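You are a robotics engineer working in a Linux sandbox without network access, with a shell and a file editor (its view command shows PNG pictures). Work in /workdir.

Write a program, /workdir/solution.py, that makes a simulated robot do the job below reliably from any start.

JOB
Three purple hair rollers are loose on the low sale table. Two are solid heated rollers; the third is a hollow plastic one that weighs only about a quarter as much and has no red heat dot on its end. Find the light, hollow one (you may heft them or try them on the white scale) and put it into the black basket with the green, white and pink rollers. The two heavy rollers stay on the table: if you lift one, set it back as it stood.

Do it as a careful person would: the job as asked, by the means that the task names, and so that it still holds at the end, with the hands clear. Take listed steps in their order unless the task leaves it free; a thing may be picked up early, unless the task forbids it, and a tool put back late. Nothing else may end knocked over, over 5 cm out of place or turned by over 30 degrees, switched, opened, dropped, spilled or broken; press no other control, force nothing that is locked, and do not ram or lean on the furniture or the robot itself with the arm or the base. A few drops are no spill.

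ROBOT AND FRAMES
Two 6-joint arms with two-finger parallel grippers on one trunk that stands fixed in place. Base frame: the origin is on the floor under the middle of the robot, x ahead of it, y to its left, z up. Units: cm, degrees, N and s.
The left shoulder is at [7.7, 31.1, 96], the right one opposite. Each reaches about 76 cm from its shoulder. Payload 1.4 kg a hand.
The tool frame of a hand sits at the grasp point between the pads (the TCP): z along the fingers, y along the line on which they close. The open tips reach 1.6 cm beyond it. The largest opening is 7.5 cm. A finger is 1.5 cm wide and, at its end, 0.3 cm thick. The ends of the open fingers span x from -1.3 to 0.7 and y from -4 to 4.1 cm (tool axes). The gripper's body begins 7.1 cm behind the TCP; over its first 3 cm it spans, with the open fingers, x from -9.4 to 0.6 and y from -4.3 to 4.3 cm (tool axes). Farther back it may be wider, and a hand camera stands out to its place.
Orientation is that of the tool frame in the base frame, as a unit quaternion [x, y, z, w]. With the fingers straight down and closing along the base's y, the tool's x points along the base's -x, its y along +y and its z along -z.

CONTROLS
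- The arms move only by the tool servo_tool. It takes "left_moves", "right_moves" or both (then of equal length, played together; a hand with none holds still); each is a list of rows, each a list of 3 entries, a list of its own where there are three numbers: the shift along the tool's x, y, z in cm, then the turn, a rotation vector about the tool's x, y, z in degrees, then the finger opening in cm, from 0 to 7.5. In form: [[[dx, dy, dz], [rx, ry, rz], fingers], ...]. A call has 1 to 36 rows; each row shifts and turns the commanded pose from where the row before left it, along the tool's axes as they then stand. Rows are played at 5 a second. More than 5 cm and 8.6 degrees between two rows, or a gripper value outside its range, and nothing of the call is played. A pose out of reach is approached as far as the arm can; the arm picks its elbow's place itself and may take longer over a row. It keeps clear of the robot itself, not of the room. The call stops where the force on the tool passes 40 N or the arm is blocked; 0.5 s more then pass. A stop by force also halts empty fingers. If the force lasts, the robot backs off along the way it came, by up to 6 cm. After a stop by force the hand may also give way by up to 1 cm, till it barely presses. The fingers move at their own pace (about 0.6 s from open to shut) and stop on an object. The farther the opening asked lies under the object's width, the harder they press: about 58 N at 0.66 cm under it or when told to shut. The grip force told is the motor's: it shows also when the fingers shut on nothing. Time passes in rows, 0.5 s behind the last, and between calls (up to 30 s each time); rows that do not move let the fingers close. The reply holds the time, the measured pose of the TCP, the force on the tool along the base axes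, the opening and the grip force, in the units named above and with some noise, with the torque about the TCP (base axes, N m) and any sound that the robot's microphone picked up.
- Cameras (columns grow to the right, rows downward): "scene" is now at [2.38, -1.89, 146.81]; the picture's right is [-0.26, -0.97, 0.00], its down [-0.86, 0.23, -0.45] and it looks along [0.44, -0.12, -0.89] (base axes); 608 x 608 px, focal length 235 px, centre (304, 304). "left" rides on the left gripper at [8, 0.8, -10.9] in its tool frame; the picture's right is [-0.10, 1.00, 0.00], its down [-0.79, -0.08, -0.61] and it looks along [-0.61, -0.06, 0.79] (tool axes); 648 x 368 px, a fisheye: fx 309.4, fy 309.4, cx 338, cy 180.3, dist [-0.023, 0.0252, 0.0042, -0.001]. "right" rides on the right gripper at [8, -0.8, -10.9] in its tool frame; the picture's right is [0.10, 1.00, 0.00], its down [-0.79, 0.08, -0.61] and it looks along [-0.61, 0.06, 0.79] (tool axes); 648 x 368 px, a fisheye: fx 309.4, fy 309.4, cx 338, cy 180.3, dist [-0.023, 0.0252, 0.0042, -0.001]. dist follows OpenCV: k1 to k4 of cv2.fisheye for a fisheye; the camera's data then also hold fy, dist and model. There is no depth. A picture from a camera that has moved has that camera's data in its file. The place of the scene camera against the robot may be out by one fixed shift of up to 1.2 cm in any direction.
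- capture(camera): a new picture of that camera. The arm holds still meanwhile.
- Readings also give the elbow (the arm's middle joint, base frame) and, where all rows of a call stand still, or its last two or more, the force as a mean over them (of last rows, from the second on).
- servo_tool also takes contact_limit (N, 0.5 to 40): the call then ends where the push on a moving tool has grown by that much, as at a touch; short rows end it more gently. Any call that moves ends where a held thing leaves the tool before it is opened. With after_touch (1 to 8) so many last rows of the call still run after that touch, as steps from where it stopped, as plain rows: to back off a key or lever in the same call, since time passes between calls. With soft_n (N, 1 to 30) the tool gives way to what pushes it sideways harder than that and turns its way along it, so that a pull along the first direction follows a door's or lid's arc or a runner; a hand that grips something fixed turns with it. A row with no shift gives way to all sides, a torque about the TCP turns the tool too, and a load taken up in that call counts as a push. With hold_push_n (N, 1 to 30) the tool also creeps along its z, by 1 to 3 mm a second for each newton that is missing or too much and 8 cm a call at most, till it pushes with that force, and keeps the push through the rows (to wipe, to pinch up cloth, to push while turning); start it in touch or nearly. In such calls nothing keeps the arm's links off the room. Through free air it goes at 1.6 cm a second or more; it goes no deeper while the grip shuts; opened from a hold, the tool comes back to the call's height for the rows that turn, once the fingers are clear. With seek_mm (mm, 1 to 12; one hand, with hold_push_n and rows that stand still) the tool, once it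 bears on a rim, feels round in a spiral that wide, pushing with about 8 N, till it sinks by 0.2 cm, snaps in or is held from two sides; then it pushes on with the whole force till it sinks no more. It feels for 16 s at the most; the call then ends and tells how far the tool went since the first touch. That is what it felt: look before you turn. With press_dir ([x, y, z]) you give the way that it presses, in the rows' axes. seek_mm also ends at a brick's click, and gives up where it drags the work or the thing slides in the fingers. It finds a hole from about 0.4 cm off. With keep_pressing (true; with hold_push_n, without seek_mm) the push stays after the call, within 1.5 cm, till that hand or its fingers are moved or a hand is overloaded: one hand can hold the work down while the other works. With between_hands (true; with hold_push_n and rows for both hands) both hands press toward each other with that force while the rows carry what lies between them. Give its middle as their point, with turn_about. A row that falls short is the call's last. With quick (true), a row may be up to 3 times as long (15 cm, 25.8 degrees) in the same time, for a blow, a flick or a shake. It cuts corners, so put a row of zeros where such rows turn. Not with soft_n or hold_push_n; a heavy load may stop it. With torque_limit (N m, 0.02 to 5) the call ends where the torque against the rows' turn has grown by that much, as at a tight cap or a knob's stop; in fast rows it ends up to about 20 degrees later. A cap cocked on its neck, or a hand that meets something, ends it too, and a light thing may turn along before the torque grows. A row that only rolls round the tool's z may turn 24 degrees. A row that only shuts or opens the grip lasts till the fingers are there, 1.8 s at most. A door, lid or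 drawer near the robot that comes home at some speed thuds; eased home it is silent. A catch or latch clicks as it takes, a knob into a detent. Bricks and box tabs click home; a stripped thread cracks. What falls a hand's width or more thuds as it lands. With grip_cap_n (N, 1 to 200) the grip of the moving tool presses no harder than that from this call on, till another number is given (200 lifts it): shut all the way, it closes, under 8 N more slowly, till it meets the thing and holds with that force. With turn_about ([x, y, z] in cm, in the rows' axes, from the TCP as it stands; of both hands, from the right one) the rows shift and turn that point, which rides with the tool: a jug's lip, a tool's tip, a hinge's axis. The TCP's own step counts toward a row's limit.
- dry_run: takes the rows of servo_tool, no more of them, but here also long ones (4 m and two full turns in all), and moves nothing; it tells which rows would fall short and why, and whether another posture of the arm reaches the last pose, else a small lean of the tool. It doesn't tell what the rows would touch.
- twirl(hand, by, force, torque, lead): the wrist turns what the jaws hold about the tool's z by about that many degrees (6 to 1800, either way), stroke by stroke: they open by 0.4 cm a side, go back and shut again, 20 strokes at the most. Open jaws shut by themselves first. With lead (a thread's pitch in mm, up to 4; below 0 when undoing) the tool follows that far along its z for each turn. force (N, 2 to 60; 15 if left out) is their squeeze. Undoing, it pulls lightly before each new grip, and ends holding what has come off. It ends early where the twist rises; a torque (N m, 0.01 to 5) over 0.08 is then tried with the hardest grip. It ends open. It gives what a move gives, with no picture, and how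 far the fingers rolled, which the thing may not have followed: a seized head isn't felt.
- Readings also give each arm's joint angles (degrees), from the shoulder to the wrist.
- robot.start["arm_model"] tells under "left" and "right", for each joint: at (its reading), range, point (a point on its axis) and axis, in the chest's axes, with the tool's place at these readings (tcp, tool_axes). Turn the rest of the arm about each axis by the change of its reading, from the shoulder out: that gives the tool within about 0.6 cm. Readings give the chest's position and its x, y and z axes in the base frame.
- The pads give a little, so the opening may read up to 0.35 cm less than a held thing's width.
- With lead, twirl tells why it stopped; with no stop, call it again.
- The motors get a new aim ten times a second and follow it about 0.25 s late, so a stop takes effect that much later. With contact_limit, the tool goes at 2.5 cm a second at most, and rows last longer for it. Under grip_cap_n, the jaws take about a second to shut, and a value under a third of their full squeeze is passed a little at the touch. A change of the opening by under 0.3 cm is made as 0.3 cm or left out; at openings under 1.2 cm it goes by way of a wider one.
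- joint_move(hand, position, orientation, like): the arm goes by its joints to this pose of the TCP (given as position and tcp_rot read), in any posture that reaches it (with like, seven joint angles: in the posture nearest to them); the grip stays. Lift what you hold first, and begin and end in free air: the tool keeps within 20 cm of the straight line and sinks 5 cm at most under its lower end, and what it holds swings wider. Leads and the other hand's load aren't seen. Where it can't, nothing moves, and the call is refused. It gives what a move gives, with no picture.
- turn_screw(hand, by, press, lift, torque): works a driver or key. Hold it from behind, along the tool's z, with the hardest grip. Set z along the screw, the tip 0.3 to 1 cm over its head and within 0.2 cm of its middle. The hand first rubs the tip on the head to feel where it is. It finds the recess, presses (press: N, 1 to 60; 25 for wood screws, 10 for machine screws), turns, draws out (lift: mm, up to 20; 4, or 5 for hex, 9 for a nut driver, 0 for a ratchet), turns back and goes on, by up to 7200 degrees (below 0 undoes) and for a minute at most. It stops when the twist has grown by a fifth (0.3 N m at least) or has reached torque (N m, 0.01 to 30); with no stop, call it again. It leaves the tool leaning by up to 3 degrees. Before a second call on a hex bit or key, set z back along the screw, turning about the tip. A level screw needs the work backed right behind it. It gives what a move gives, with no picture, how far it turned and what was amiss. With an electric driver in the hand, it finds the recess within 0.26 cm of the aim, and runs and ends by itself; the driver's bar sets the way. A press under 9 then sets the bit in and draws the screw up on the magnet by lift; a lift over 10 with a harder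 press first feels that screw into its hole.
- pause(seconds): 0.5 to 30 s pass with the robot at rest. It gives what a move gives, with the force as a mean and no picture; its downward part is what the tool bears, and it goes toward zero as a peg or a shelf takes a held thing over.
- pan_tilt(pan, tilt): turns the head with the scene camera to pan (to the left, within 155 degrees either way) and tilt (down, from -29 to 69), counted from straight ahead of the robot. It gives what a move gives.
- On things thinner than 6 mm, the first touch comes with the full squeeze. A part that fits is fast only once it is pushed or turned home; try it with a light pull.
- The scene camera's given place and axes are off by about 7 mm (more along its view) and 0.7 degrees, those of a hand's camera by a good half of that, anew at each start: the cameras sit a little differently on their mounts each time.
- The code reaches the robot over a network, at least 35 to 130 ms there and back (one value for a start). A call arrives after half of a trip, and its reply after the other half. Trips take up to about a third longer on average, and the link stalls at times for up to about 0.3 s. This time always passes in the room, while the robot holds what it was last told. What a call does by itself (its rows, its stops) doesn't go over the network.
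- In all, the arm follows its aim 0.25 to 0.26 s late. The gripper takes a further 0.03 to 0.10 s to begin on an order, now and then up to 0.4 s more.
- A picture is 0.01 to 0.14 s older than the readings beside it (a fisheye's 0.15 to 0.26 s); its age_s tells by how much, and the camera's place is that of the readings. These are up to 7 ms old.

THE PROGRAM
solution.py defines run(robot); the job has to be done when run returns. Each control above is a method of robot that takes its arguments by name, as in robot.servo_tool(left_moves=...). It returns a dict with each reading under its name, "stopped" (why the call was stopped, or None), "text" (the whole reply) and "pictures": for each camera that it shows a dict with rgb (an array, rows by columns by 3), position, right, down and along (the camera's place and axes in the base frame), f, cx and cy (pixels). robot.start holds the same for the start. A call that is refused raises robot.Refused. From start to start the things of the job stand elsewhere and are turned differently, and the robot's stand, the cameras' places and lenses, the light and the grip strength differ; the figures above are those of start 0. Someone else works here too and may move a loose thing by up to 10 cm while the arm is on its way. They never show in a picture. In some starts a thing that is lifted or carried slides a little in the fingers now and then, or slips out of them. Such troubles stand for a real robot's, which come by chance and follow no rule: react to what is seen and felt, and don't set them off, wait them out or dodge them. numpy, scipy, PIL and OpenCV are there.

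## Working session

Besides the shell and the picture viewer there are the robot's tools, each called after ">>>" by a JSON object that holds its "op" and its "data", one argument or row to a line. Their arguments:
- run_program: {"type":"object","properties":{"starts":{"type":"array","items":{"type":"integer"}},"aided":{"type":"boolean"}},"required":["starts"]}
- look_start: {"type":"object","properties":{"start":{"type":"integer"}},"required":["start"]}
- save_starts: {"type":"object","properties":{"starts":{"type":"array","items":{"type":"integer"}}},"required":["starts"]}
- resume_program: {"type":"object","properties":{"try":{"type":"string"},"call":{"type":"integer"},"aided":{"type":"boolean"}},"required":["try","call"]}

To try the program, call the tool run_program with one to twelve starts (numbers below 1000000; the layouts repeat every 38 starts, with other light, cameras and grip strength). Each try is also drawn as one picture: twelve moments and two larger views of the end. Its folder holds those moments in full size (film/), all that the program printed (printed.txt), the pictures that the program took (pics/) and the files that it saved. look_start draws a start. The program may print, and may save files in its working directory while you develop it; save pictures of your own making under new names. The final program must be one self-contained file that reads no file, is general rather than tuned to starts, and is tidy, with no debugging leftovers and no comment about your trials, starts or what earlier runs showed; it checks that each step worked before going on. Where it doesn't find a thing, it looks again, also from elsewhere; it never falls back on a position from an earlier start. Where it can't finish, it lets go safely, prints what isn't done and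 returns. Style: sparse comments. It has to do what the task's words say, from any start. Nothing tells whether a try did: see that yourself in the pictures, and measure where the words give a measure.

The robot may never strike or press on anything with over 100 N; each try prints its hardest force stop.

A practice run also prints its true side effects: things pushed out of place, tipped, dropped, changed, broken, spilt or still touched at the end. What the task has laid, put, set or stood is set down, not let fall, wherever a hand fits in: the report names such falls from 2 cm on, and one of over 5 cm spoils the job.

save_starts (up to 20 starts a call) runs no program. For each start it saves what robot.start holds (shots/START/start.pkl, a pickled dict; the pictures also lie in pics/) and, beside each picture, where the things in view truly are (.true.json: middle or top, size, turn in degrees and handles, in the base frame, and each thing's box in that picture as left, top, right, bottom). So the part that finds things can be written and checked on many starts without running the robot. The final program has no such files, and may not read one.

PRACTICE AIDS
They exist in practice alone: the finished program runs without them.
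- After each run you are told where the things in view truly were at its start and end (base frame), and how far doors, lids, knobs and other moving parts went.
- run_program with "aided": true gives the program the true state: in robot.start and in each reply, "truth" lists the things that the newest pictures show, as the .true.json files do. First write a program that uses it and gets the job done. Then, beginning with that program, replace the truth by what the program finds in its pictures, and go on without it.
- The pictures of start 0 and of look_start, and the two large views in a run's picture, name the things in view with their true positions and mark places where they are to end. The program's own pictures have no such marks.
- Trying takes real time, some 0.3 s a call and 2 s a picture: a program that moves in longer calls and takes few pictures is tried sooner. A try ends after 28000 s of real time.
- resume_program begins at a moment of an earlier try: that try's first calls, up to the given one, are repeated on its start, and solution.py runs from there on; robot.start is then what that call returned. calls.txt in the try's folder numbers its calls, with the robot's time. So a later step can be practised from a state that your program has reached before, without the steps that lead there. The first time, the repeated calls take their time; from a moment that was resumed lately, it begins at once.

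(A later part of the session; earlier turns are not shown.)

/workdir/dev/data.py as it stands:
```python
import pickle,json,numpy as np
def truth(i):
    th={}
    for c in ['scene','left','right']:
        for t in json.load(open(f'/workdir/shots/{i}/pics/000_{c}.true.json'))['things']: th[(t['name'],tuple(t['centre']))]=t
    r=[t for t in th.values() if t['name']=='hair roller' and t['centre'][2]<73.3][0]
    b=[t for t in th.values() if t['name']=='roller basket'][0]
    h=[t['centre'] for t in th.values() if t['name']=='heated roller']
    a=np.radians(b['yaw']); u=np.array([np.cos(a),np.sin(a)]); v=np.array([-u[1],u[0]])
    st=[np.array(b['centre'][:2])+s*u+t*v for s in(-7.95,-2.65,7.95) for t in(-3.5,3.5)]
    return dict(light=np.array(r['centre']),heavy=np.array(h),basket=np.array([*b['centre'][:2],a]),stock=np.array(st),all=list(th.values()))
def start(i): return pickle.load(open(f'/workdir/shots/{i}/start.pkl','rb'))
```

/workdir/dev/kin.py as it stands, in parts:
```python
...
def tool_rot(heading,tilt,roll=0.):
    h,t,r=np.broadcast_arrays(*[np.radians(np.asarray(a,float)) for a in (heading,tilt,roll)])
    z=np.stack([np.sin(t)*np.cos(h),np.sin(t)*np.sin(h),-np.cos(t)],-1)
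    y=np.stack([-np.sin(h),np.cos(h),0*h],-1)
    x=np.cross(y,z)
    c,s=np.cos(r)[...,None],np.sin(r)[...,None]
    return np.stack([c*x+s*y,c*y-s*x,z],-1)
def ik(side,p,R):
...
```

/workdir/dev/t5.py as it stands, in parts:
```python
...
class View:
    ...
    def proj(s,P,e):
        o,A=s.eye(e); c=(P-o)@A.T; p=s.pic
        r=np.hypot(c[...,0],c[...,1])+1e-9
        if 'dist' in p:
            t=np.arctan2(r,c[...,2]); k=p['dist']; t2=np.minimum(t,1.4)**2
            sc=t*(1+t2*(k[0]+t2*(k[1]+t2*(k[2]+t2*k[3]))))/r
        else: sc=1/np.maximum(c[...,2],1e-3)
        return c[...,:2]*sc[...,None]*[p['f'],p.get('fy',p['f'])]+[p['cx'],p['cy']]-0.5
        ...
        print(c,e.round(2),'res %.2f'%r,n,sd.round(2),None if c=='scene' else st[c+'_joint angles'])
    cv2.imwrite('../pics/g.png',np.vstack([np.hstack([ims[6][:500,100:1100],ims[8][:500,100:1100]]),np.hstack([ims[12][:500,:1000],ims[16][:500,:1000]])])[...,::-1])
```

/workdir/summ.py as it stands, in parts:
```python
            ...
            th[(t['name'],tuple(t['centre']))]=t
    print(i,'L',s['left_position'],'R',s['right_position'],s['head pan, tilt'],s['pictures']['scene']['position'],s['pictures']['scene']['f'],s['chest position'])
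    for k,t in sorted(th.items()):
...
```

View /workdir/pics/g.png

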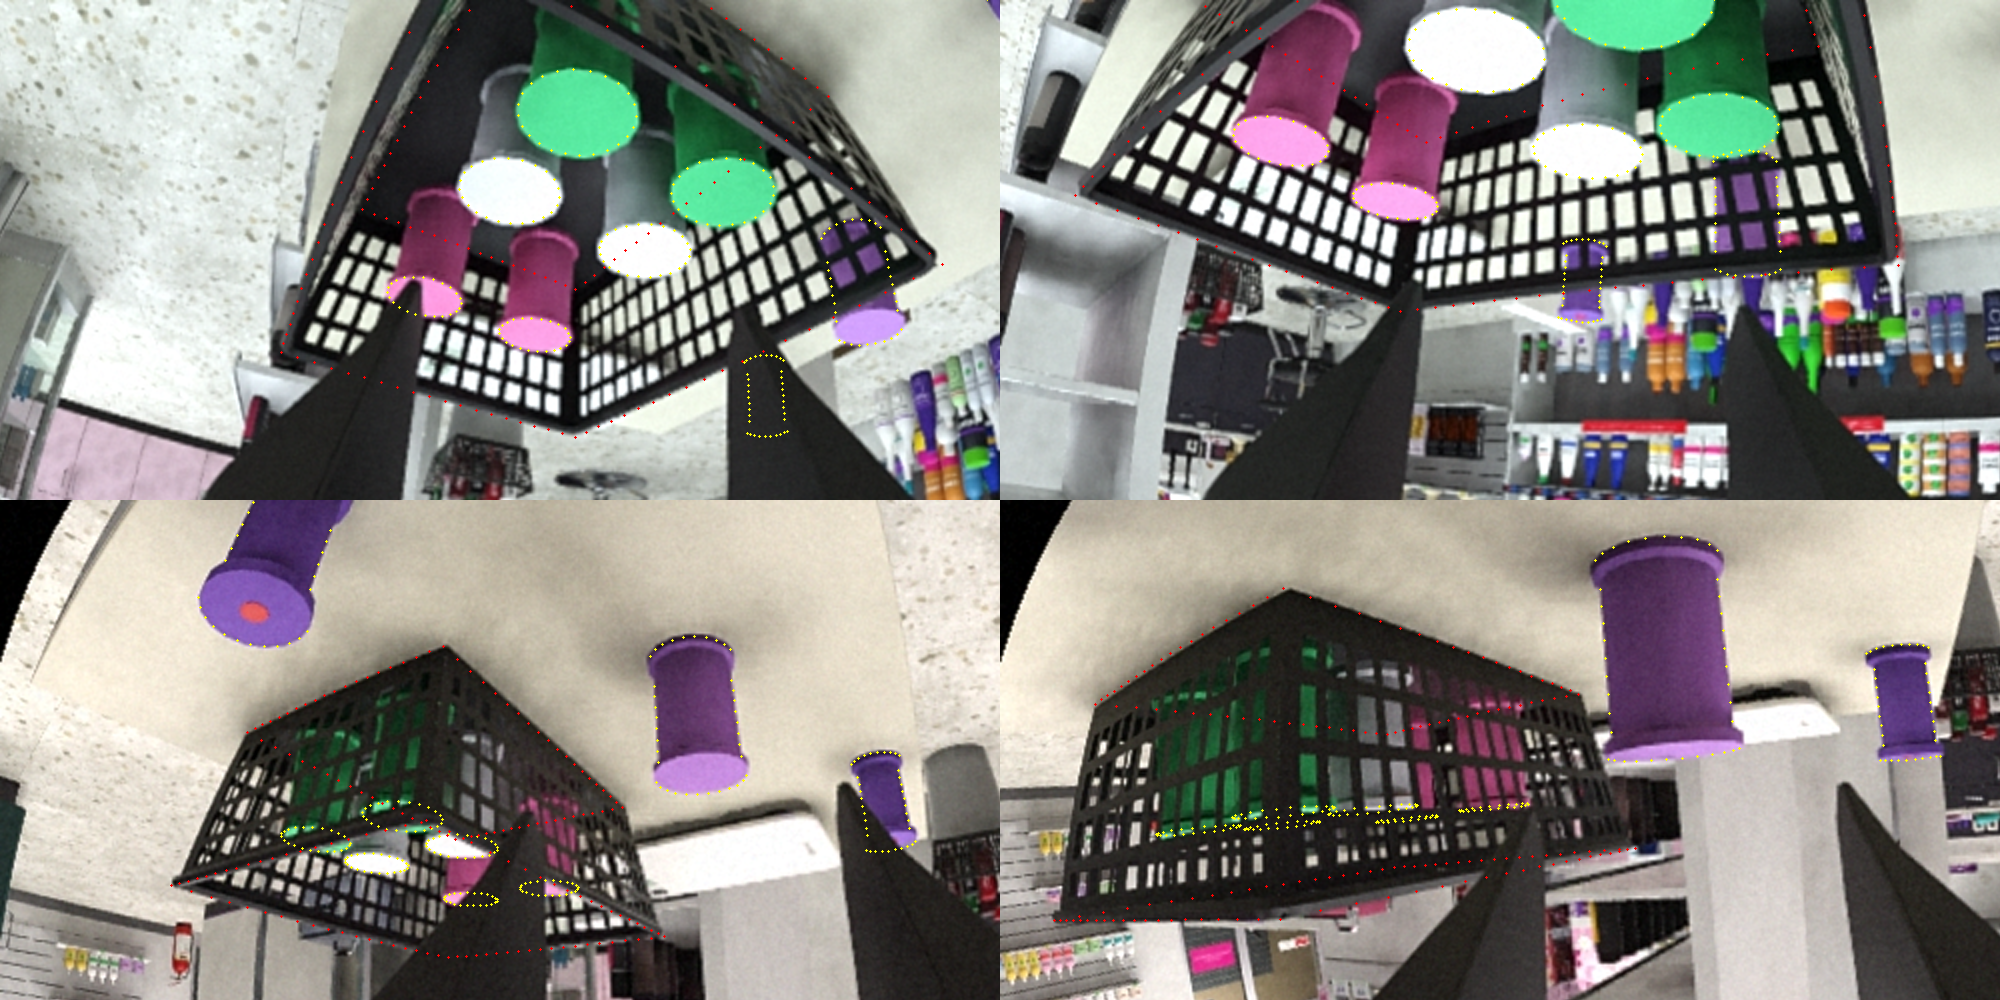

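```bash
cd /workdir/dev; cat > t6.py <<'E'
from t5 import *
np.set_printoptions(suppress=True,linewidth=150)
for h in('left','right'):
    out=[]
    for i in range(38):
        s=start(i); v=View(s['pictures'][h],s[h+'_position'])
        R=Rot.from_quat(s[h+'_tcp_rot']).as_matrix(); p=np.array(s[h+'_position'])
        dark=(v.lum<.3).astype(np.uint8)
        dark=cv2.morphologyEx(dark,cv2.MORPH_OPEN,np.ones((3,3)))
        n,lab=cv2.connectedComponents(dark); m=lab==lab[345,330]
        o=[]
        for sg in(-1,1):
            u=v.proj(p+R@[0.6,sg*3.85,1.6],np.zeros(6))
            x0=int(u[0])-22; w=m[int(u[1])-25:int(u[1])+25,x0:x0+44]
            ys,xs=np.nonzero(w); 
            if len(ys)==0: o+=[np.nan]*2; continue
            y=ys.min(); o+=[xs[ys==y].mean()+x0-u[0],y+int(u[1])-25-u[1]]
        out.append(o)
    out=np.array(out); ok=(abs(out)<20).all(1); o=out[ok]
    print(h,ok.sum(),'mean',o.mean(0).round(1),'shift sd',((o[:,:2]+o[:,2:])/2).std(0).round(1),'sep sd',(o[:,2]-o[:,0]).std().round(1))
    print(o.round(0).T)
E
python3 t6.py
cat > t7.py <<'E'
from kin import *
from data import *
import time
def hand_points(w):
    P=[]
    for z,x0,t in((1.5,-.6,.3),(.4,-1.4,.6),(-.8,-2.4,1.),(-2,-3.6,1.5),(-3.3,-5.3,2.2),(-4.8,-9.3,3.3),(-6.4,-9.3,3.3)):
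        for x in np.linspace(x0,.7,int((.7-x0)/2.2)+2):
            P+=[(x,s*(w/2+y),z,0) for s in(1,-1) for y in ((0,t) if z>-3 else (0,t/2,t) if x>0 else (t,))]
    P+=[(x,y,-7.6,1) for x in(-8.4,-4.4,-.4) for y in(-3.6,-1.2,1.2,3.6)]
    P+=[(-4.45,0,z,3) for z in(-10.5,-14,-18)]+[(x,0,-12.1,.6) for x in np.arange(-1,7.5,1.2)]+[(8.7,0,-11.9,1.7)]
    return np.array(P)
def dist(X,cyl,b):
    d=X[...,2]-70
    for x,y,r,top in cyl:
        a=np.hypot(X[...,0]-x,X[...,1]-y)-r; v=X[...,2]-top
        d=np.minimum(d,np.hypot(np.maximum(a,0),np.maximum(v,0))+np.minimum(np.maximum(a,v),0))
    c,s=np.cos(b[2]),np.sin(b[2]); dx,dy=X[...,0]-b[0],X[...,1]-b[1]
    fl=.215*np.clip(80-X[...,2],0,10)
    a=abs(c*dx+s*dy)-13.65+fl; bb=abs(c*dy-s*dx)-10.15+fl
    a=abs(np.hypot(np.maximum(a,0),np.maximum(bb,0))+np.minimum(np.maximum(a,bb),0)+.4)-.4; v=X[...,2]-80
    return np.minimum(d,np.hypot(np.maximum(a,0),np.maximum(v,0))+np.minimum(np.maximum(a,v),0))
def okq(side,p,R):
    q,m=ik(side,p,R)
    return (m>.6)&(abs(q[...,4])<85)&(abs(q[...,6])<112)&(q[...,1]<112)&(abs(q[...,5]-90)<80)
H,TT=np.meshgrid(np.arange(-180,180,7.5),np.arange(-45,73,3.)); H=H.ravel();TT=TT.ravel(); RR=tool_rot(H,TT)
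def scan(side,spots,z,w,cyl,b,own):
    best={}
    hp=hand_points(w)
    for k,sp in enumerate(spots):
        p=np.array([*sp,z]); ok=okq(side,p,RR)&okq(side,p+[0,0,4],RR)
        if not ok.any(): continue
        X=p+np.einsum('nij,mj->nmi',RR[ok],hp[:,:3])
        c=np.minimum((dist(X,cyl,b)-hp[:,3]).min(1),own[k])
        for t,h,cc in zip(TT[ok],H[ok],c):
            if cc>best.get(t,(-9,))[0]: best[t]=(cc,h,k)
    return best
for i in range(38):
    T=truth(i); b=T['basket']; u=np.array([np.cos(b[2]),np.sin(b[2])]); v=np.array([-u[1],u[0]])
    cyl=[(*h[:2],1.9,76) for h in T['heavy']]+[(*s,2.15,76.7) for s in T['stock']]
    off=[(s,t) for s in(-1,0,1) for t in(-4,-2,-1,0,1,2,4)]
    slots=[b[:2]+(2.65+s)*u+t*v for s,t in off]
    own=[dist(np.array([*s,74.]),cyl,b)-2.1 for s in slots]
    out='%2d '%i
    for side in('left','right'):
        pk=scan(side,[T['light'][:2]],75.1,7.5,cyl,b,[3]); pl=scan(side,slots,75.4,5.8,cyl,b,own)
        f=lambda d:max(d.items(),key=lambda kv:min(kv[1][0],2.1)-.002*abs(kv[0])) if d else (0,(-9,0,0))
        a,c=f(pk),f(pl); both=max([(min(pk[t][0],pl[t][0]),t) for t in pk if t in pl],default=(-9,0))
        out+='%s pick %4.1f t%3d h%4d | place %4.1f t%3d h%4d %-8s| both %4.1f t%3d || '%(side[0],a[1][0],a[0],a[1][1],c[1][0],c[0],c[1][1],off[c[1][2]],*both)
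    print(out)
E
time python3 t7.py
```

```text
left 21 mean [0.1 4.4 1.2 6.3] shift sd [4.4 5.6] sep sd 7.2
[[ -7.  -2. -10.   2.   0.  -3.  -3.  -3. -13.   3.  18.   3.  19.  -4.  -1.   3.   0.   1.   4.  -3.  -3.]
 [  4.   5.  11.   8.   4.  -3.   4.   7.   7.   5. -10.  -0. -14.  -0.  16.  -1.  18.   8.  10.   2.  14.]
 [ -3.  -3.  -2.   3.   8.  -0.   5.  -1.   2.   3.   1.   1.   2.  -3.   3.   7.   5.  -3.   2.  -1.  -2.]
 [  4.   5.   9.   8.   5.  -4.   4.   6.   7.   5.   3.  -0.  13.   1.  15.   0.  18.   8.   8.   3.  14.]]
right 21 mean [-2.8 -0.3  2.9  0.1] shift sd [4.6 3.5] sep sd 6.4
[[ -7. -12.  -6.  -1.  11.   4.  -8.  -0.   5.  -6. -14.   1. -14.  -2.   2.  -1.  -1.  -1.   0.  -9.  -0.]
 [  6.  -1.   0.   4.  -1.  -0.   1.   0.   4.   3.  -5.  -6.  -8.  -2.  -2.   1.   3.  -3.   0.   4.  -2.]
 [  2.   4.   4.   6.  10.   6.   4.   0.   7.  -6.  -0.   3.  -2.   1.   9.   8.   1.  -0.   6.   8. -10.]
 [  7.  -1.  -0.   3.   1.   1.   4.  -1.   3.   2.  -4.  -7.  -8.  -1.   1.   1.   4.  -6.   1.   4.  -3.]]
 0 l pick  3.0 t 36 h -37 | place  0.2 t 51 h -15 (1, -2) | both  0.2 t 51 || r pick  0.3 t 66 h  30 | place  1.1 t 33 h -15 (0, 1)  | both  0.0 t 66 || 
 1 l pick  3.0 t 45 h -22 | place -0.4 t 66 h -15 (0, -4) | both -0.4 t 66 || r pick -9.0 t  0 h   0 | place  0.3 t 42 h  22 (1, -1) | both -9.0 t  0 || 
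 2 l pick  1.6 t 54 h -52 | place -0.3 t 60 h -22 (1, 1)  | both -0.3 t 60 || r pick -9.0 t  0 h   0 | place  0.3 t 42 h  37 (-1, 1) | both -9.0 t  0 || 
 3 l pick  3.0 t 54 h -45 | place -0.6 t 66 h -30 (0, -4) | both -0.6 t 66 || r pick  2.6 t 57 h  15 | place  1.3 t 24 h   0 (0, 1)  | both  0.1 t 63 || 
 4 l pick  2.6 t 57 h -37 | place -9.0 t  0 h   0 (-1, -4)| both -9.0 t  0 || r pick  1.0 t 63 h  -7 | place -0.1 t 54 h  45 (-1, -1)| both -0.1 t 54 || 
 5 l pick  2.8 t 21 h -15 | place  0.3 t 42 h -45 (1, -1) | both  0.3 t 42 || r pick  3.0 t 51 h  22 | place  1.3 t 21 h  15 (0, -2) | both  0.2 t 51 || 
 6 l pick  2.6 t 57 h -15 | place -0.3 t 66 h -37 (0, 4)  | both -0.3 t 66 || r pick -9.0 t  0 h   0 | place  0.3 t 39 h  -7 (-1, 1) | both -9.0 t  0 || 
 7 l pick  1.8 t 60 h  -7 | place  0.6 t 45 h   0 (0, -2) | both  0.1 t 63 || r pick -0.5 t 69 h  15 | place  1.3 t  6 h   0 (1, 0)  | both -0.5 t 69 || 
 8 l pick  1.5 t 60 h -60 | place -1.6 t 72 h -30 (1, 4)  | both -1.6 t 72 || r pick -0.3 t 63 h   7 | place  0.4 t 39 h  15 (-1, 1) | both -0.3 t 66 || 
 9 l pick  0.1 t 66 h -45 | place  0.3 t 48 h -60 (-1, 1) | both -0.1 t 57 || r pick -9.0 t  0 h   0 | place  0.8 t 30 h   7 (0, 0)  | both -9.0 t  0 || 
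10 l pick  1.0 t 45 h -45 | place -0.4 t 66 h -15 (0, -4) | both -0.4 t 66 || r pick -0.2 t 66 h   0 | place  1.0 t 36 h  75 (0, -2) | both -0.2 t 66 || 
11 l pick  3.0 t 39 h -15 | place -1.4 t 72 h -37 (-1, 4) | both -1.4 t 72 || r pick  2.7 t 54 h  22 | place  0.8 t 30 h -15 (0, -2) | both  0.1 t 51 || 
12 l pick  2.5 t 39 h -52 | place  0.6 t 36 h -67 (0, 2)  | both  0.6 t 39 || r pick -9.0 t  0 h   0 | place  1.3 t 24 h  90 (0, 1)  | both -9.0 t  0 || 
13 l pick  2.2 t 54 h -45 | place  0.3 t 36 h -52 (1, -1) | both  0.3 t 42 || r pick  1.4 t 60 h -30 | place  1.3 t 21 h  15 (0, -2) | both  0.3 t 45 || 
14 l pick  2.2 t 57 h -52 | place -0.2 t 54 h -30 (1, -2) | both -0.2 t 54 || r pick -0.3 t 66 h   0 | place  1.3 t 27 h   0 (0, 1)  | both -0.3 t 66 || 
15 l pick  2.2 t 45 h -37 | place -1.2 t 72 h -37 (-1, 4) | both -1.2 t 72 || r pick  2.4 t 48 h -37 | place  1.4 t 27 h   0 (0, 1)  | both  0.9 t 30 || 
16 l pick  2.5 t 33 h -60 | place  0.3 t 48 h -15 (1, -2) | both  0.3 t 48 || r pick  0.3 t 60 h  45 | place  1.0 t 39 h -15 (0, 1)  | both  0.0 t 60 || 
17 l pick  1.1 t 63 h -45 | place -9.0 t  0 h   0 (-1, -4)| both -9.0 t  0 || r pick -0.2 t 66 h  -7 | place  0.6 t 39 h  22 (0, 4)  | both -0.2 t 63 || 
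18 l pick  2.5 t 45 h -37 | place -0.4 t 60 h -30 (1, 0)  | both -0.4 t 60 || r pick -9.0 t  0 h   0 | place  0.4 t 45 h   0 (-1, -1)| both -9.0 t  0 || 
19 l pick  3.0 t 21 h -30 | place  0.8 t 36 h -75 (0, 1)  | both  0.8 t 39 || r pick -9.0 t  0 h   0 | place  0.8 t 24 h  90 (0, 2)  | both -9.0 t  0 || 
20 l pick  2.2 t 30 h -82 | place  0.1 t 51 h -60 (-1, 1) | both  0.1 t 51 || r pick  0.3 t 60 h -15 | place  1.0 t 30 h -15 (0, -2) | both  0.1 t 48 || 
21 l pick  3.0 t 36 h -30 | place -0.5 t 63 h -22 (0, 4)  | both -0.5 t 63 || r pick -1.2 t 72 h  30 | place  0.6 t 39 h  37 (0, 4)  | both -1.2 t 72 || 
22 l pick  1.8 t 39 h -15 | place  0.2 t 48 h  -7 (-1, -1)| both  0.2 t 48 || r pick  0.5 t 60 h  22 | place  1.4 t 27 h -67 (0, -1) | both  0.2 t 51 || 
23 l pick -0.5 t 69 h -22 | place -9.0 t  0 h   0 (-1, -4)| both -9.0 t  0 || r pick -9.0 t  0 h   0 | place -0.3 t 54 h  45 (-1, -1)| both -9.0 t  0 || 
24 l pick  1.1 t 57 h -45 | place  0.4 t 45 h -30 (-1, -1)| both  0.1 t 51 || r pick -9.0 t  0 h   0 | place  1.3 t 21 h  97 (0, -2) | both -9.0 t  0 || 
25 l pick  3.0 t 30 h -45 | place  0.5 t 45 h  -7 (0, -2) | both  0.5 t 45 || r pick  2.1 t 51 h  45 | place  1.3 t 21 h  -7 (0, 2)  | both  0.2 t 51 || 
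26 l pick  1.0 t 63 h -60 | place -0.3 t 66 h -15 (0, 4)  | both -0.3 t 66 || r pick -0.0 t 63 h   0 | place  0.4 t 39 h  45 (1, -1) | both -0.2 t 63 || 
27 l pick  3.0 t 48 h -22 | place -0.4 t 69 h -67 (-1, 0) | both -0.4 t 63 || r pick -1.2 t 72 h  30 | place  1.3 t 27 h   0 (0, -1) | both -1.2 t 72 || 
28 l pick -9.0 t  0 h   0 | place -9.0 t  0 h   0 (-1, -4)| both -9.0 t  0 || r pick  3.0 t 39 h -37 | place  1.4 t 24 h -97 (0, 1)  | both  1.0 t 39 || 
29 l pick  3.0 t 39 h   0 | place  0.5 t 33 h -90 (0, -1) | both  0.4 t 39 || r pick -9.0 t  0 h   0 | place  1.4 t 24 h  75 (0, 1)  | both -9.0 t  0 || 
30 l pick  3.0 t 27 h -30 | place  0.6 t 45 h -15 (0, -2) | both  0.6 t 45 || r pick  3.0 t 51 h  37 | place  1.3 t 21 h -22 (0, 2)  | both  0.2 t 51 || 
31 l pick  2.4 t 54 h  -7 | place -0.4 t 60 h -60 (-1, 1) | both -0.4 t 60 || r pick -9.0 t  0 h   0 | place  0.8 t 30 h   7 (0, 0)  | both -9.0 t  0 || 
32 l pick  3.0 t 36 h -30 | place  0.3 t 42 h -52 (1, -1) | both  0.3 t 42 || r pick  1.1 t 63 h  22 | place  1.3 t 24 h   0 (0, 1)  | both  0.1 t 63 || 
33 l pick  3.0 t  0 h  90 | place -0.5 t 69 h -15 (0, -4) | both -0.5 t 69 || r pick  3.0 t 39 h  22 | place  1.4 t 24 h  82 (0, -1) | both  1.0 t 39 || 
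34 l pick  3.0 t 24 h -30 | place  0.4 t 42 h -22 (-1, 1) | both  0.4 t 45 || r pick -0.5 t 69 h  37 | place  1.4 t 27 h  37 (0, 1)  | both -0.5 t 69 || 
35 l pick  1.8 t 60 h -37 | place  0.5 t 45 h  -7 (0, -2) | both  0.1 t 63 || r pick -9.0 t  0 h   0 | place  1.3 t 21 h  -7 (0, 2)  | both -9.0 t  0 || 
36 l pick  2.3 t 54 h -37 | place -0.8 t 66 h -45 (1, -4) | both -0.8 t 66 || r pick -9.0 t  0 h   0 | place  0.4 t 42 h  75 (0, -2) | both -9.0 t  0 || 
37 l pick -9.0 t  0 h   0 | place -9.0 t  0 h   0 (-1, -4)| both -9.0 t  0 || r pick  2.2 t -6 h  90 | place  1.4 t 27 h-135 (0, -1) | both  1.4 t 27 || 
real	0m24.050s
user	0m23.341s
sys	0m0.785s
```

```bash
cd /workdir/dev; cat > t8.py <<'E'
from t5 import *
tiles=[]
for i in (0,3,4,7,8,13,23,27,33,34,37,15):
    s=start(i);T=truth(i);p=s['pictures']['scene'];v=View(p,p['position'])
    c=(T['basket'][:2]+T['light'][:2])/2
    X,Y=np.meshgrid(c[0]+np.arange(48,-42,-.25),c[1]+np.arange(38,-38,-.25),indexing='ij')
    u=v.proj(np.stack([X,Y,70+0*X],-1),np.zeros(6)).astype(np.float32)
    im=cv2.remap(p['rgb'],u[...,0],u[...,1],cv2.INTER_LINEAR)
    cv2.putText(im,str(i),(5,25),0,0.9,(255,0,0),2)
    f=cv2.GaussianBlur(im.astype(np.float32),(0,0),2)
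    yel=np.log((f[...,0]+f[...,1])/2+5)-np.log(f[...,2]+5); yel-=np.median(yel)
    tiles.append((im,np.repeat(np.clip(128+yel*1200,0,255)[...,None],3,2).astype(np.uint8)))
cv2.imwrite('../pics/g.png',np.vstack([np.hstack([t[k] for t in tiles[r:r+6]]) for r in(0,6) for k in(0,1)])[...,::-1])
E
python3 t8.py
```

```text
(no output)
```

View /workdir/pics/g.png

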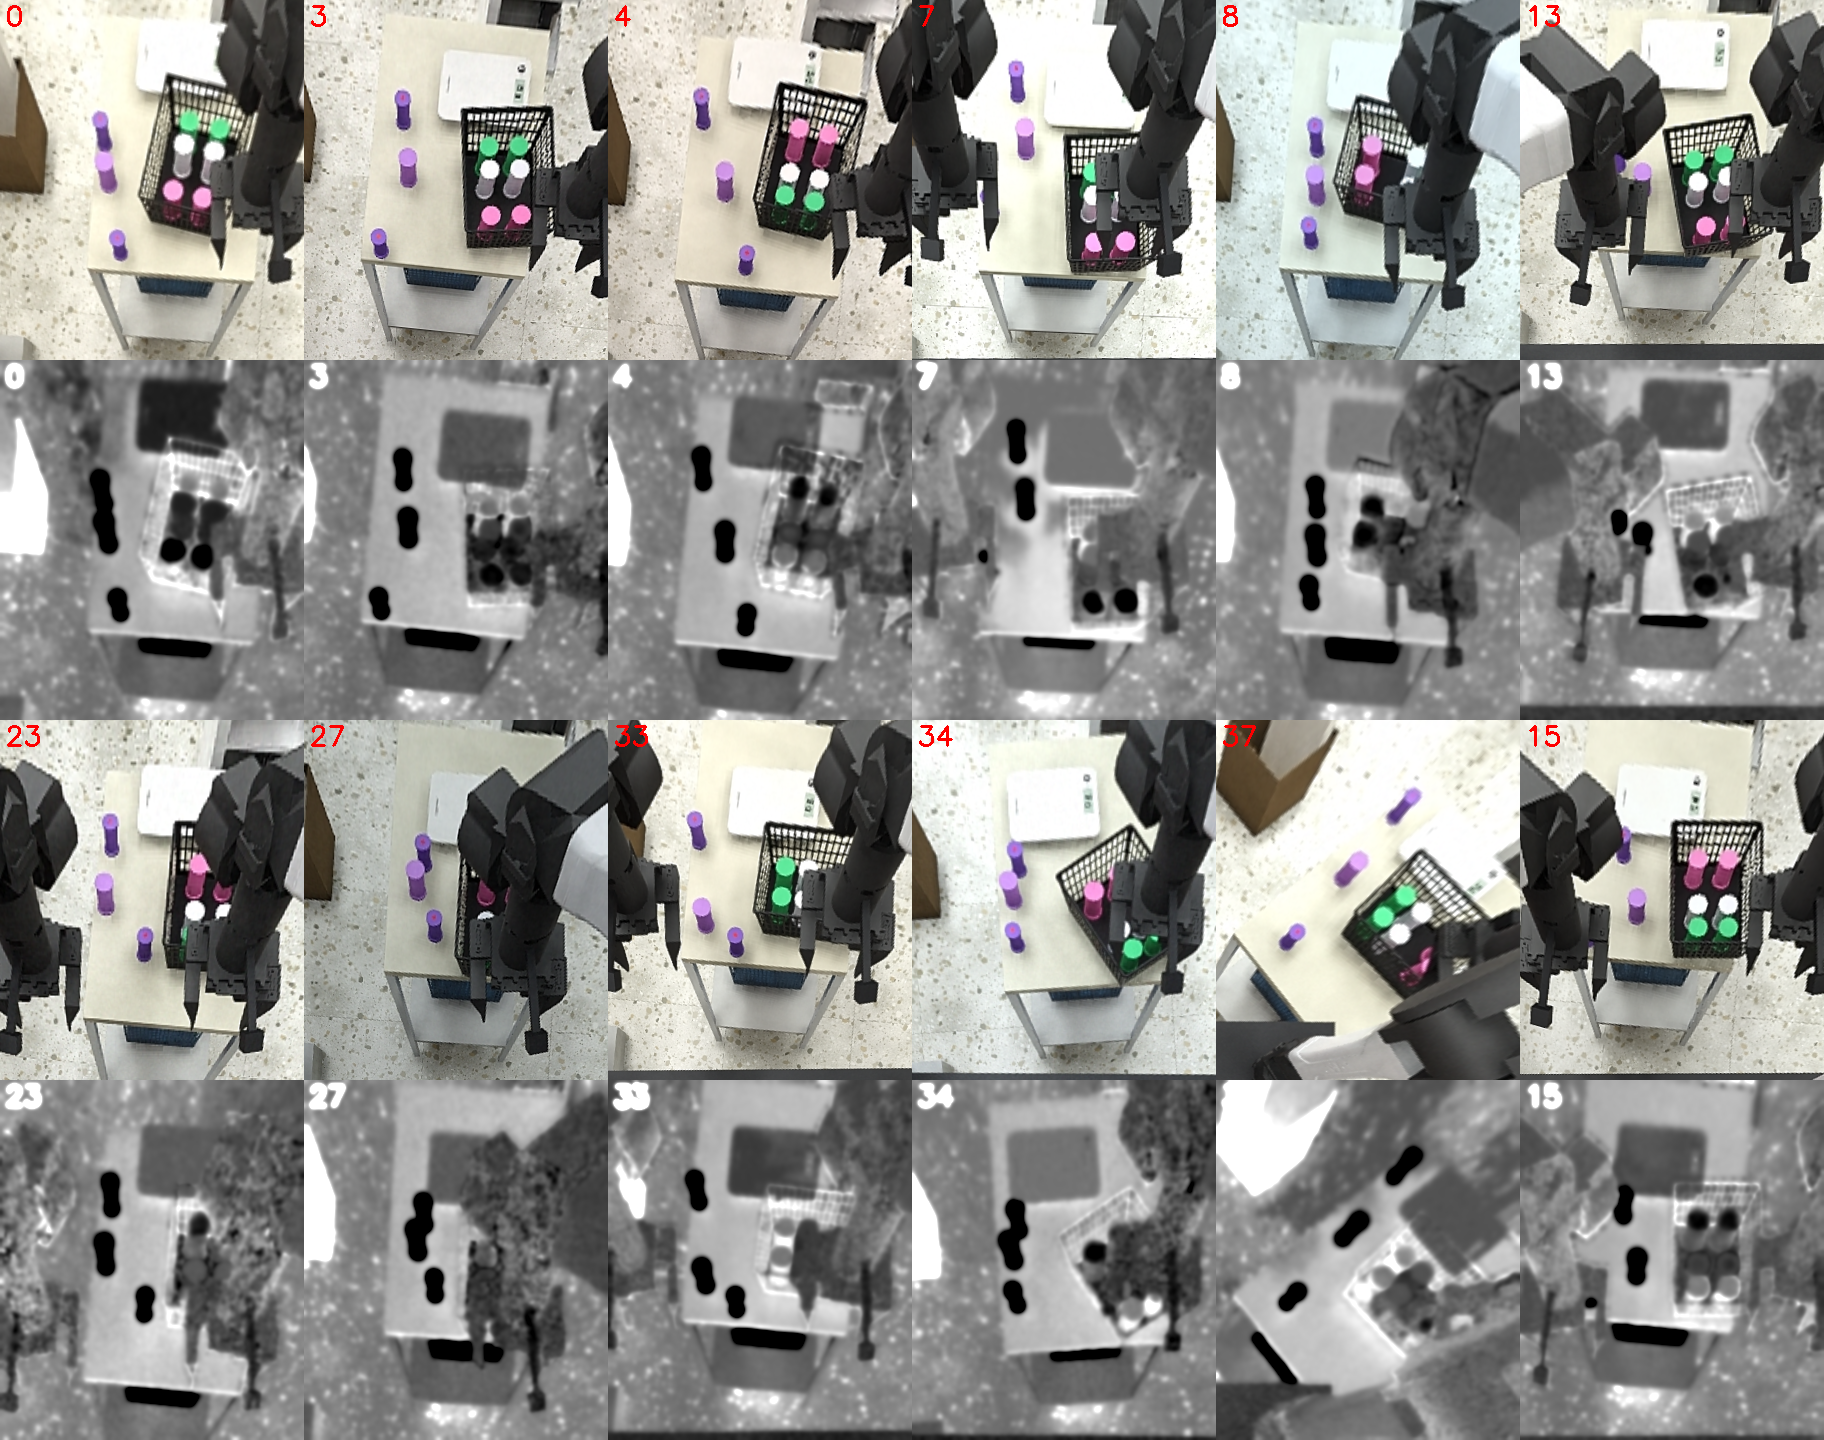

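```bash
cd /workdir/dev; cat > main.py <<'E'
"""Put the hollow purple hair roller, the one without a red dot, into the black basket.

The cameras track the rollers, the basket and the hands' pose errors together. Grips and
paths are chosen for clearance; when no single grip serves both the pick and the basket,
the roller is stood on a free part of the table and taken again from there.
Units: cm, degrees, N.
"""
from collections import namedtuple

import cv2
import numpy as np
from scipy.ndimage import gaussian_filter1d, map_coordinates
from scipy.spatial.transform import Rotation

Shape = namedtuple("Shape", "flange barrel half")
Thing = namedtuple("Thing", "name colour shape centre axis")
Plan = namedtuple("Plan", "cost hand grip pose opening spot")

UP = np.array([0.0, 0.0, 1.0])
SIDE = {"left": 1, "right": -1}
TABLE = 70.0
HOLLOW = Shape(2.1, 1.9, 3.2)
HEATED = Shape(1.9, 1.5, 3.0)
ROLLERS = {"hollow": HOLLOW, "heated1": HEATED, "heated2": HEATED}

BASKET_HALF = np.array([13.65, 10.15])
BASKET_TAPER = 0.215
BASKET_WALL = 0.8
BASKET_FLOOR = TABLE + 0.3
RIM = TABLE + 10.0
STOCK = [(colour, along, across)
         for colour, along in (("green", -7.95), ("white", -2.65), ("pink", 7.95))
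         for across in (-3.5, 3.5)]
FREE_ROW = 2.65

UPPER_ARM, FOREARM, FOREARM_BEND, WRIST_LINK = 26.4, 25.22, np.radians(13.78), 7.4
WRIST_TO_TCP = np.array([4.45, 0.0, 16.6])
OPEN = 7.5
RELEASE = 5.8
GRIP_FORCE = 20.0
GRIP_DEPTH = 1.7
UNREACHABLE = 50.0


class Retry(Exception):
    """A step went wrong in a way that a new look and a new plan may mend."""


class GiveUp(Exception):
    """The job cannot be finished."""


# Geometry

def dot(a, b):
    return (a * b).sum(-1)


def unit(v):
    return v / np.maximum(np.linalg.norm(v, axis=-1, keepdims=True), 1e-9)


def vector(*parts):
    return np.stack(np.broadcast_arrays(*parts), -1).astype(float)


def level(angle):
    return vector(np.cos(np.radians(angle)), np.sin(np.radians(angle)), 0)


def bearing(v):
    return np.degrees(np.arctan2(v[..., 1], v[..., 0]))


def turn(rotvec):
    rotvec = np.array(rotvec, float)
    matrices = Rotation.from_rotvec(rotvec.reshape(-1, 3), degrees=True).as_matrix()
    return matrices.reshape(rotvec.shape + (3,))


def turn_between(a, b):
    return Rotation.from_matrix(a.swapaxes(-1, -2) @ b).as_rotvec(degrees=True)


def apply(matrix, v):
    return (matrix @ v[..., None])[..., 0]


def corrected(p, rot, error):
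    return p + apply(rot, error[..., :3]), rot @ turn(error[..., 3:])


def tool_axes(heading, tilt):
    """Fingers leaning from straight down toward `heading`, closing level."""
    heading, tilt = np.broadcast_arrays(heading, np.radians(tilt))
    z = level(heading) * np.sin(tilt)[..., None] - UP * np.cos(tilt)[..., None]
    y = level(heading + 90)
    return np.stack([np.cross(y, z), y, z], -1)


def raised(p, rot, lift, slant=0.0):
    """A pose higher up and `slant` times as far back, leaning more to stay in reach."""
    back = rot[..., 2] * [1, 1, 0]
    return p + lift * (UP - slant * back), rot @ turn([0, -0.55 * lift * (1 - slant), 0])


def corner_distance(a, b):
    return np.hypot(np.maximum(a, 0), np.maximum(b, 0)) + np.minimum(np.maximum(a, b), 0)


def disc(radius):
    return cv2.getStructuringElement(cv2.MORPH_ELLIPSE, (2 * radius + 1, 2 * radius + 1))


def minimise(cost, low, high, rows=1, tries=40, start=None):
    """Independent random searches, one per row; `cost` takes rows x tries x parameters."""
    rng = np.random.default_rng(0)
    low, high = np.array(low, float), np.array(high, float)
    index = np.arange(rows)
    x = rng.uniform(low, high, (rows, tries, low.shape[-1]))
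    if start is not None:
        x[:, 0] = start
    for spread in (0.25, 0.12, 0.06, 0.03, 0.015, 0):
        costs = cost(x)
        best = x[index, costs.argmin(1)]
        x = np.clip(best[:, None] + spread * (high - low) * rng.normal(size=x.shape), low, high)
        x[:, 0] = best
    return best, costs.min(1)


# The arms

def arm_base(hand):
    return np.array([6.0, 30.0 * SIDE[hand], 96.0])


def joints_for(hand, p, rot):
    """Joint angles (radians; swing, three pitches, yaw, roll) and the reach left over."""
    wrist = p - rot @ WRIST_TO_TCP - arm_base(hand)
    out, across = level(bearing(wrist)), level(bearing(wrist) + 90)
    x, z = rot[..., 0], rot[..., 2]
    pitch = np.arctan2(dot(z, out), z[..., 2]) % (2 * np.pi)
    ahead = dot(wrist, out) - 2 - WRIST_LINK * np.sin(pitch)
    above = wrist[..., 2] - WRIST_LINK * np.cos(pitch)
    span = np.hypot(ahead, above)
    bend = np.arccos(np.clip((span ** 2 - UPPER_ARM ** 2 - FOREARM ** 2)
                             / (2 * UPPER_ARM * FOREARM), -1, 1))
    shoulder = np.arctan2(ahead, above) - np.arctan2(FOREARM * np.sin(bend),
                                                     UPPER_ARM + FOREARM * np.cos(bend))
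    elbow = bend + FOREARM_BEND
    x0 = out * np.cos(pitch)[..., None] - UP * np.sin(pitch)[..., None]
    joints = vector(np.radians(bearing(wrist)), shoulder, elbow, pitch - shoulder - elbow,
                    np.arcsin(np.clip(dot(z, across), -1, 1)),
                    np.arctan2(dot(x, np.cross(z, x0)), dot(x, x0)))
    return joints, UPPER_ARM + FOREARM - span


def links_for(hand, joints):
    """Shoulder, elbow and wrist points, and the tool's pose."""
    swing, shoulder, elbow, pitch, yaw, roll = np.moveaxis(joints[..., None], -2, 0)
    out, across = level(np.degrees(swing[..., 0])), level(np.degrees(swing[..., 0]) + 90)

    def link(angle):
        return out * np.sin(angle) + UP * np.cos(angle)

    last = shoulder + elbow + pitch
    points = np.cumsum([arm_base(hand) + 2 * out, UPPER_ARM * link(shoulder),
                        FOREARM * link(shoulder + elbow - FOREARM_BEND),
                        WRIST_LINK * link(last)], 0)
    z = link(last) * np.cos(yaw) + across * np.sin(yaw)
    x0 = link(last + np.pi / 2)
    x = x0 * np.cos(roll) + np.cross(z, x0) * np.sin(roll)
    rot = np.stack([x, np.cross(z, x), z], -1)
    return points, points[-1] + rot @ WRIST_TO_TCP, rot


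def reach_margin(hand, p, rot):
    """Room to the nearest limit of the arm, in cm or in tens of degrees."""
    joints, slack = joints_for(hand, p, rot)
    low, high = np.array([[-110, -30, 2, -88, -88, -118], [110, 118, 175, 88, 88, 118]])
    joints = np.degrees(joints)
    return np.minimum(slack, np.minimum(joints - low, high - joints).min(-1) / 10)


def finger_points(opening, sign):
    points = []
    for z, back, thick in ((1.5, -0.6, 0.3), (0.4, -1.4, 0.6), (-0.8, -2.4, 1.0), (-2, -3.6, 1.5),
                           (-3.3, -5.3, 2.2), (-4.8, -9.3, 3.3), (-6.4, -9.3, 3.3)):
        for x in np.linspace(back, 0.7, int((0.7 - back) / 2.2) + 2):
            layers = (0, 1) if z > -3 else (0, 0.5, 1) if x > 0 else (1,)
            points += [(x, sign * (opening / 2 + k * thick), z, 0) for k in layers]
    return np.array(points)


def hand_parts(hand, opening):
    """The hand as convex groups of balls (x, y, z, radius) in the tool frame."""
    y = 0.8 * SIDE[hand]
    return [finger_points(opening, 1), finger_points(opening, -1),
            np.array([(x, y, -7.6, 1) for x in (-8.4, -4.4, -0.4) for y in (-3.6, -1.2, 1.2, 3.6)]),
            np.array([(-4.45, 0, z, 3) for z in (-10.5, -14, -18)]),
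            np.array([(x, y, -12.1, 0.5) for x in np.arange(-1, 7.5, 1.2)] + [(8.7, y, -11.9, 1.5)])]


def held_pose(grip):
    """Centre and axis, in the tool frame, of a roller held as (x, y, z, tilt, skew)."""
    tilt = np.radians(grip[..., 3])
    return grip[..., :3], unit(vector(-np.sin(tilt), np.radians(grip[..., 4]), -np.cos(tilt)))


def upright_grip(tilt, depth):
    below = HOLLOW.half - depth
    return vector(below * np.sin(np.radians(tilt)), 0, below * np.cos(np.radians(tilt)), tilt, 0)


def roller_points(grip):
    centre, axis = held_pose(grip)
    a = unit(np.cross([0, 1, 0], axis))
    angle = np.radians(np.arange(0, 360, 30))[:, None]
    ring = HOLLOW.flange * (np.cos(angle) * a + np.sin(angle) * np.cross(axis, a))
    points = np.vstack([centre + k * HOLLOW.half * axis + ring for k in (-1, -0.35, 0.35, 1)])
    return np.c_[points, np.zeros(len(points))]


# Pictures

def sample(image, uv, order=0):
    return map_coordinates(image, [uv[..., 1], uv[..., 0]], order=order, output=np.float32)


class View:
    """One picture, its colour classes, and its camera fixed in a frame (p, rot)."""

    def __init__(self, camera, picture, frame):
        self.camera, self.picture, self.frame = camera, picture, frame
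        self.mount = frame[1].T @ (picture["position"] - frame[0])
        self.mount_axes = frame[1].T @ self.axes_of(picture)
        rgb = picture["rgb"].astype(np.float32) / 255
        top = rgb.max(2)
        grey = rgb[(top > 0.35) & (top < 0.98) & (np.ptp(rgb, axis=2) < 0.25 * top)]
        if len(grey) > 1000:
            rgb /= np.median(grey / grey.mean(1, keepdims=True), 0)
        self.rgb = cv2.GaussianBlur(rgb, (0, 0), 0.6)
        hue, sat, val = cv2.split(cv2.cvtColor(self.rgb, cv2.COLOR_RGB2HSV))
        masks = {"purple": (hue > 245) & (hue < 296) & (sat > 0.22) & (val > 0.1),
                 "green": (hue > 125) & (hue < 170) & (sat > 0.25) & (val > 0.55),
                 "pink": (hue > 296) & (hue < 345) & (sat > 0.15) & (val > 0.65),
                 "white": (sat < 0.12) & (val > 0.68),
                 "bright": val > 0.33}
        self.masks = {name: mask.astype(np.float32) for name, mask in masks.items()}
        self.light = self.rgb.mean(2)
        self.purple = (self.rgb[..., 0] + self.rgb[..., 2]) / 2 - self.rgb[..., 1]
        self.clear = np.zeros(hue.shape, np.float32)
        self.clear[3:-3, 3:-3] = 1

    @staticmethod
    def axes_of(picture):
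        axes = np.array([picture["right"], picture["down"], picture["along"]], float).T
        return Rotation.from_matrix(axes).as_matrix()

    def eye(self, error):
        p, rot = corrected(*self.frame, error)
        return p + rot @ self.mount, rot @ self.mount_axes

    def project(self, points, eye):
        """Pixels of points (..., n, 3) for an eye, or for one eye per leading index."""
        c = (points - eye[0][..., None, :]) @ eye[1]
        pic = self.picture
        if "dist" in pic:
            r = np.hypot(c[..., 0], c[..., 1]) + 1e-9
            angle = np.arctan2(r, c[..., 2])
            scale = angle * np.polyval([*pic["dist"][::-1], 1], np.minimum(angle, 1.4) ** 2) / r
        else:
            scale = 1 / np.maximum(c[..., 2], 1.0)
        return (c[..., :2] * scale[..., None] * [pic["f"], pic.get("fy", pic["f"])]
                + [pic["cx"] - 0.5, pic["cy"] - 0.5])

    def blanked(self, groups, eye, margin):
        """The clear mask without what these convex groups of balls cover."""
        covered = np.zeros(self.clear.shape, np.uint8)
        spokes = np.vstack([np.eye(3), -np.eye(3)])
        for balls in groups:
            points = (balls[:, None, :3] + balls[:, None, 3:] * spokes).reshape(-1, 3)
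            uv = np.clip(self.project(points, eye), -5000, 5000).astype(np.int32)
            cv2.fillConvexPoly(covered, cv2.convexHull(uv), 1)
        return self.clear * (cv2.dilate(covered, disc(margin)) == 0)


def probes(thing, eye):
    """Points that should, and points that should not, show a thing's colour."""
    radius, barrel, half = thing.shape
    centre, axis = thing.centre[..., None, :], thing.axis[..., None, :]
    if thing.colour != "purple":
        ring = level(np.arange(0, 360, 60))
        top = centre + half * axis
        return top + np.vstack([[0, 0, 0], 0.7 * radius * ring]), top + (radius + 0.6) * ring
    to_eye = eye[0][..., None, :] - centre
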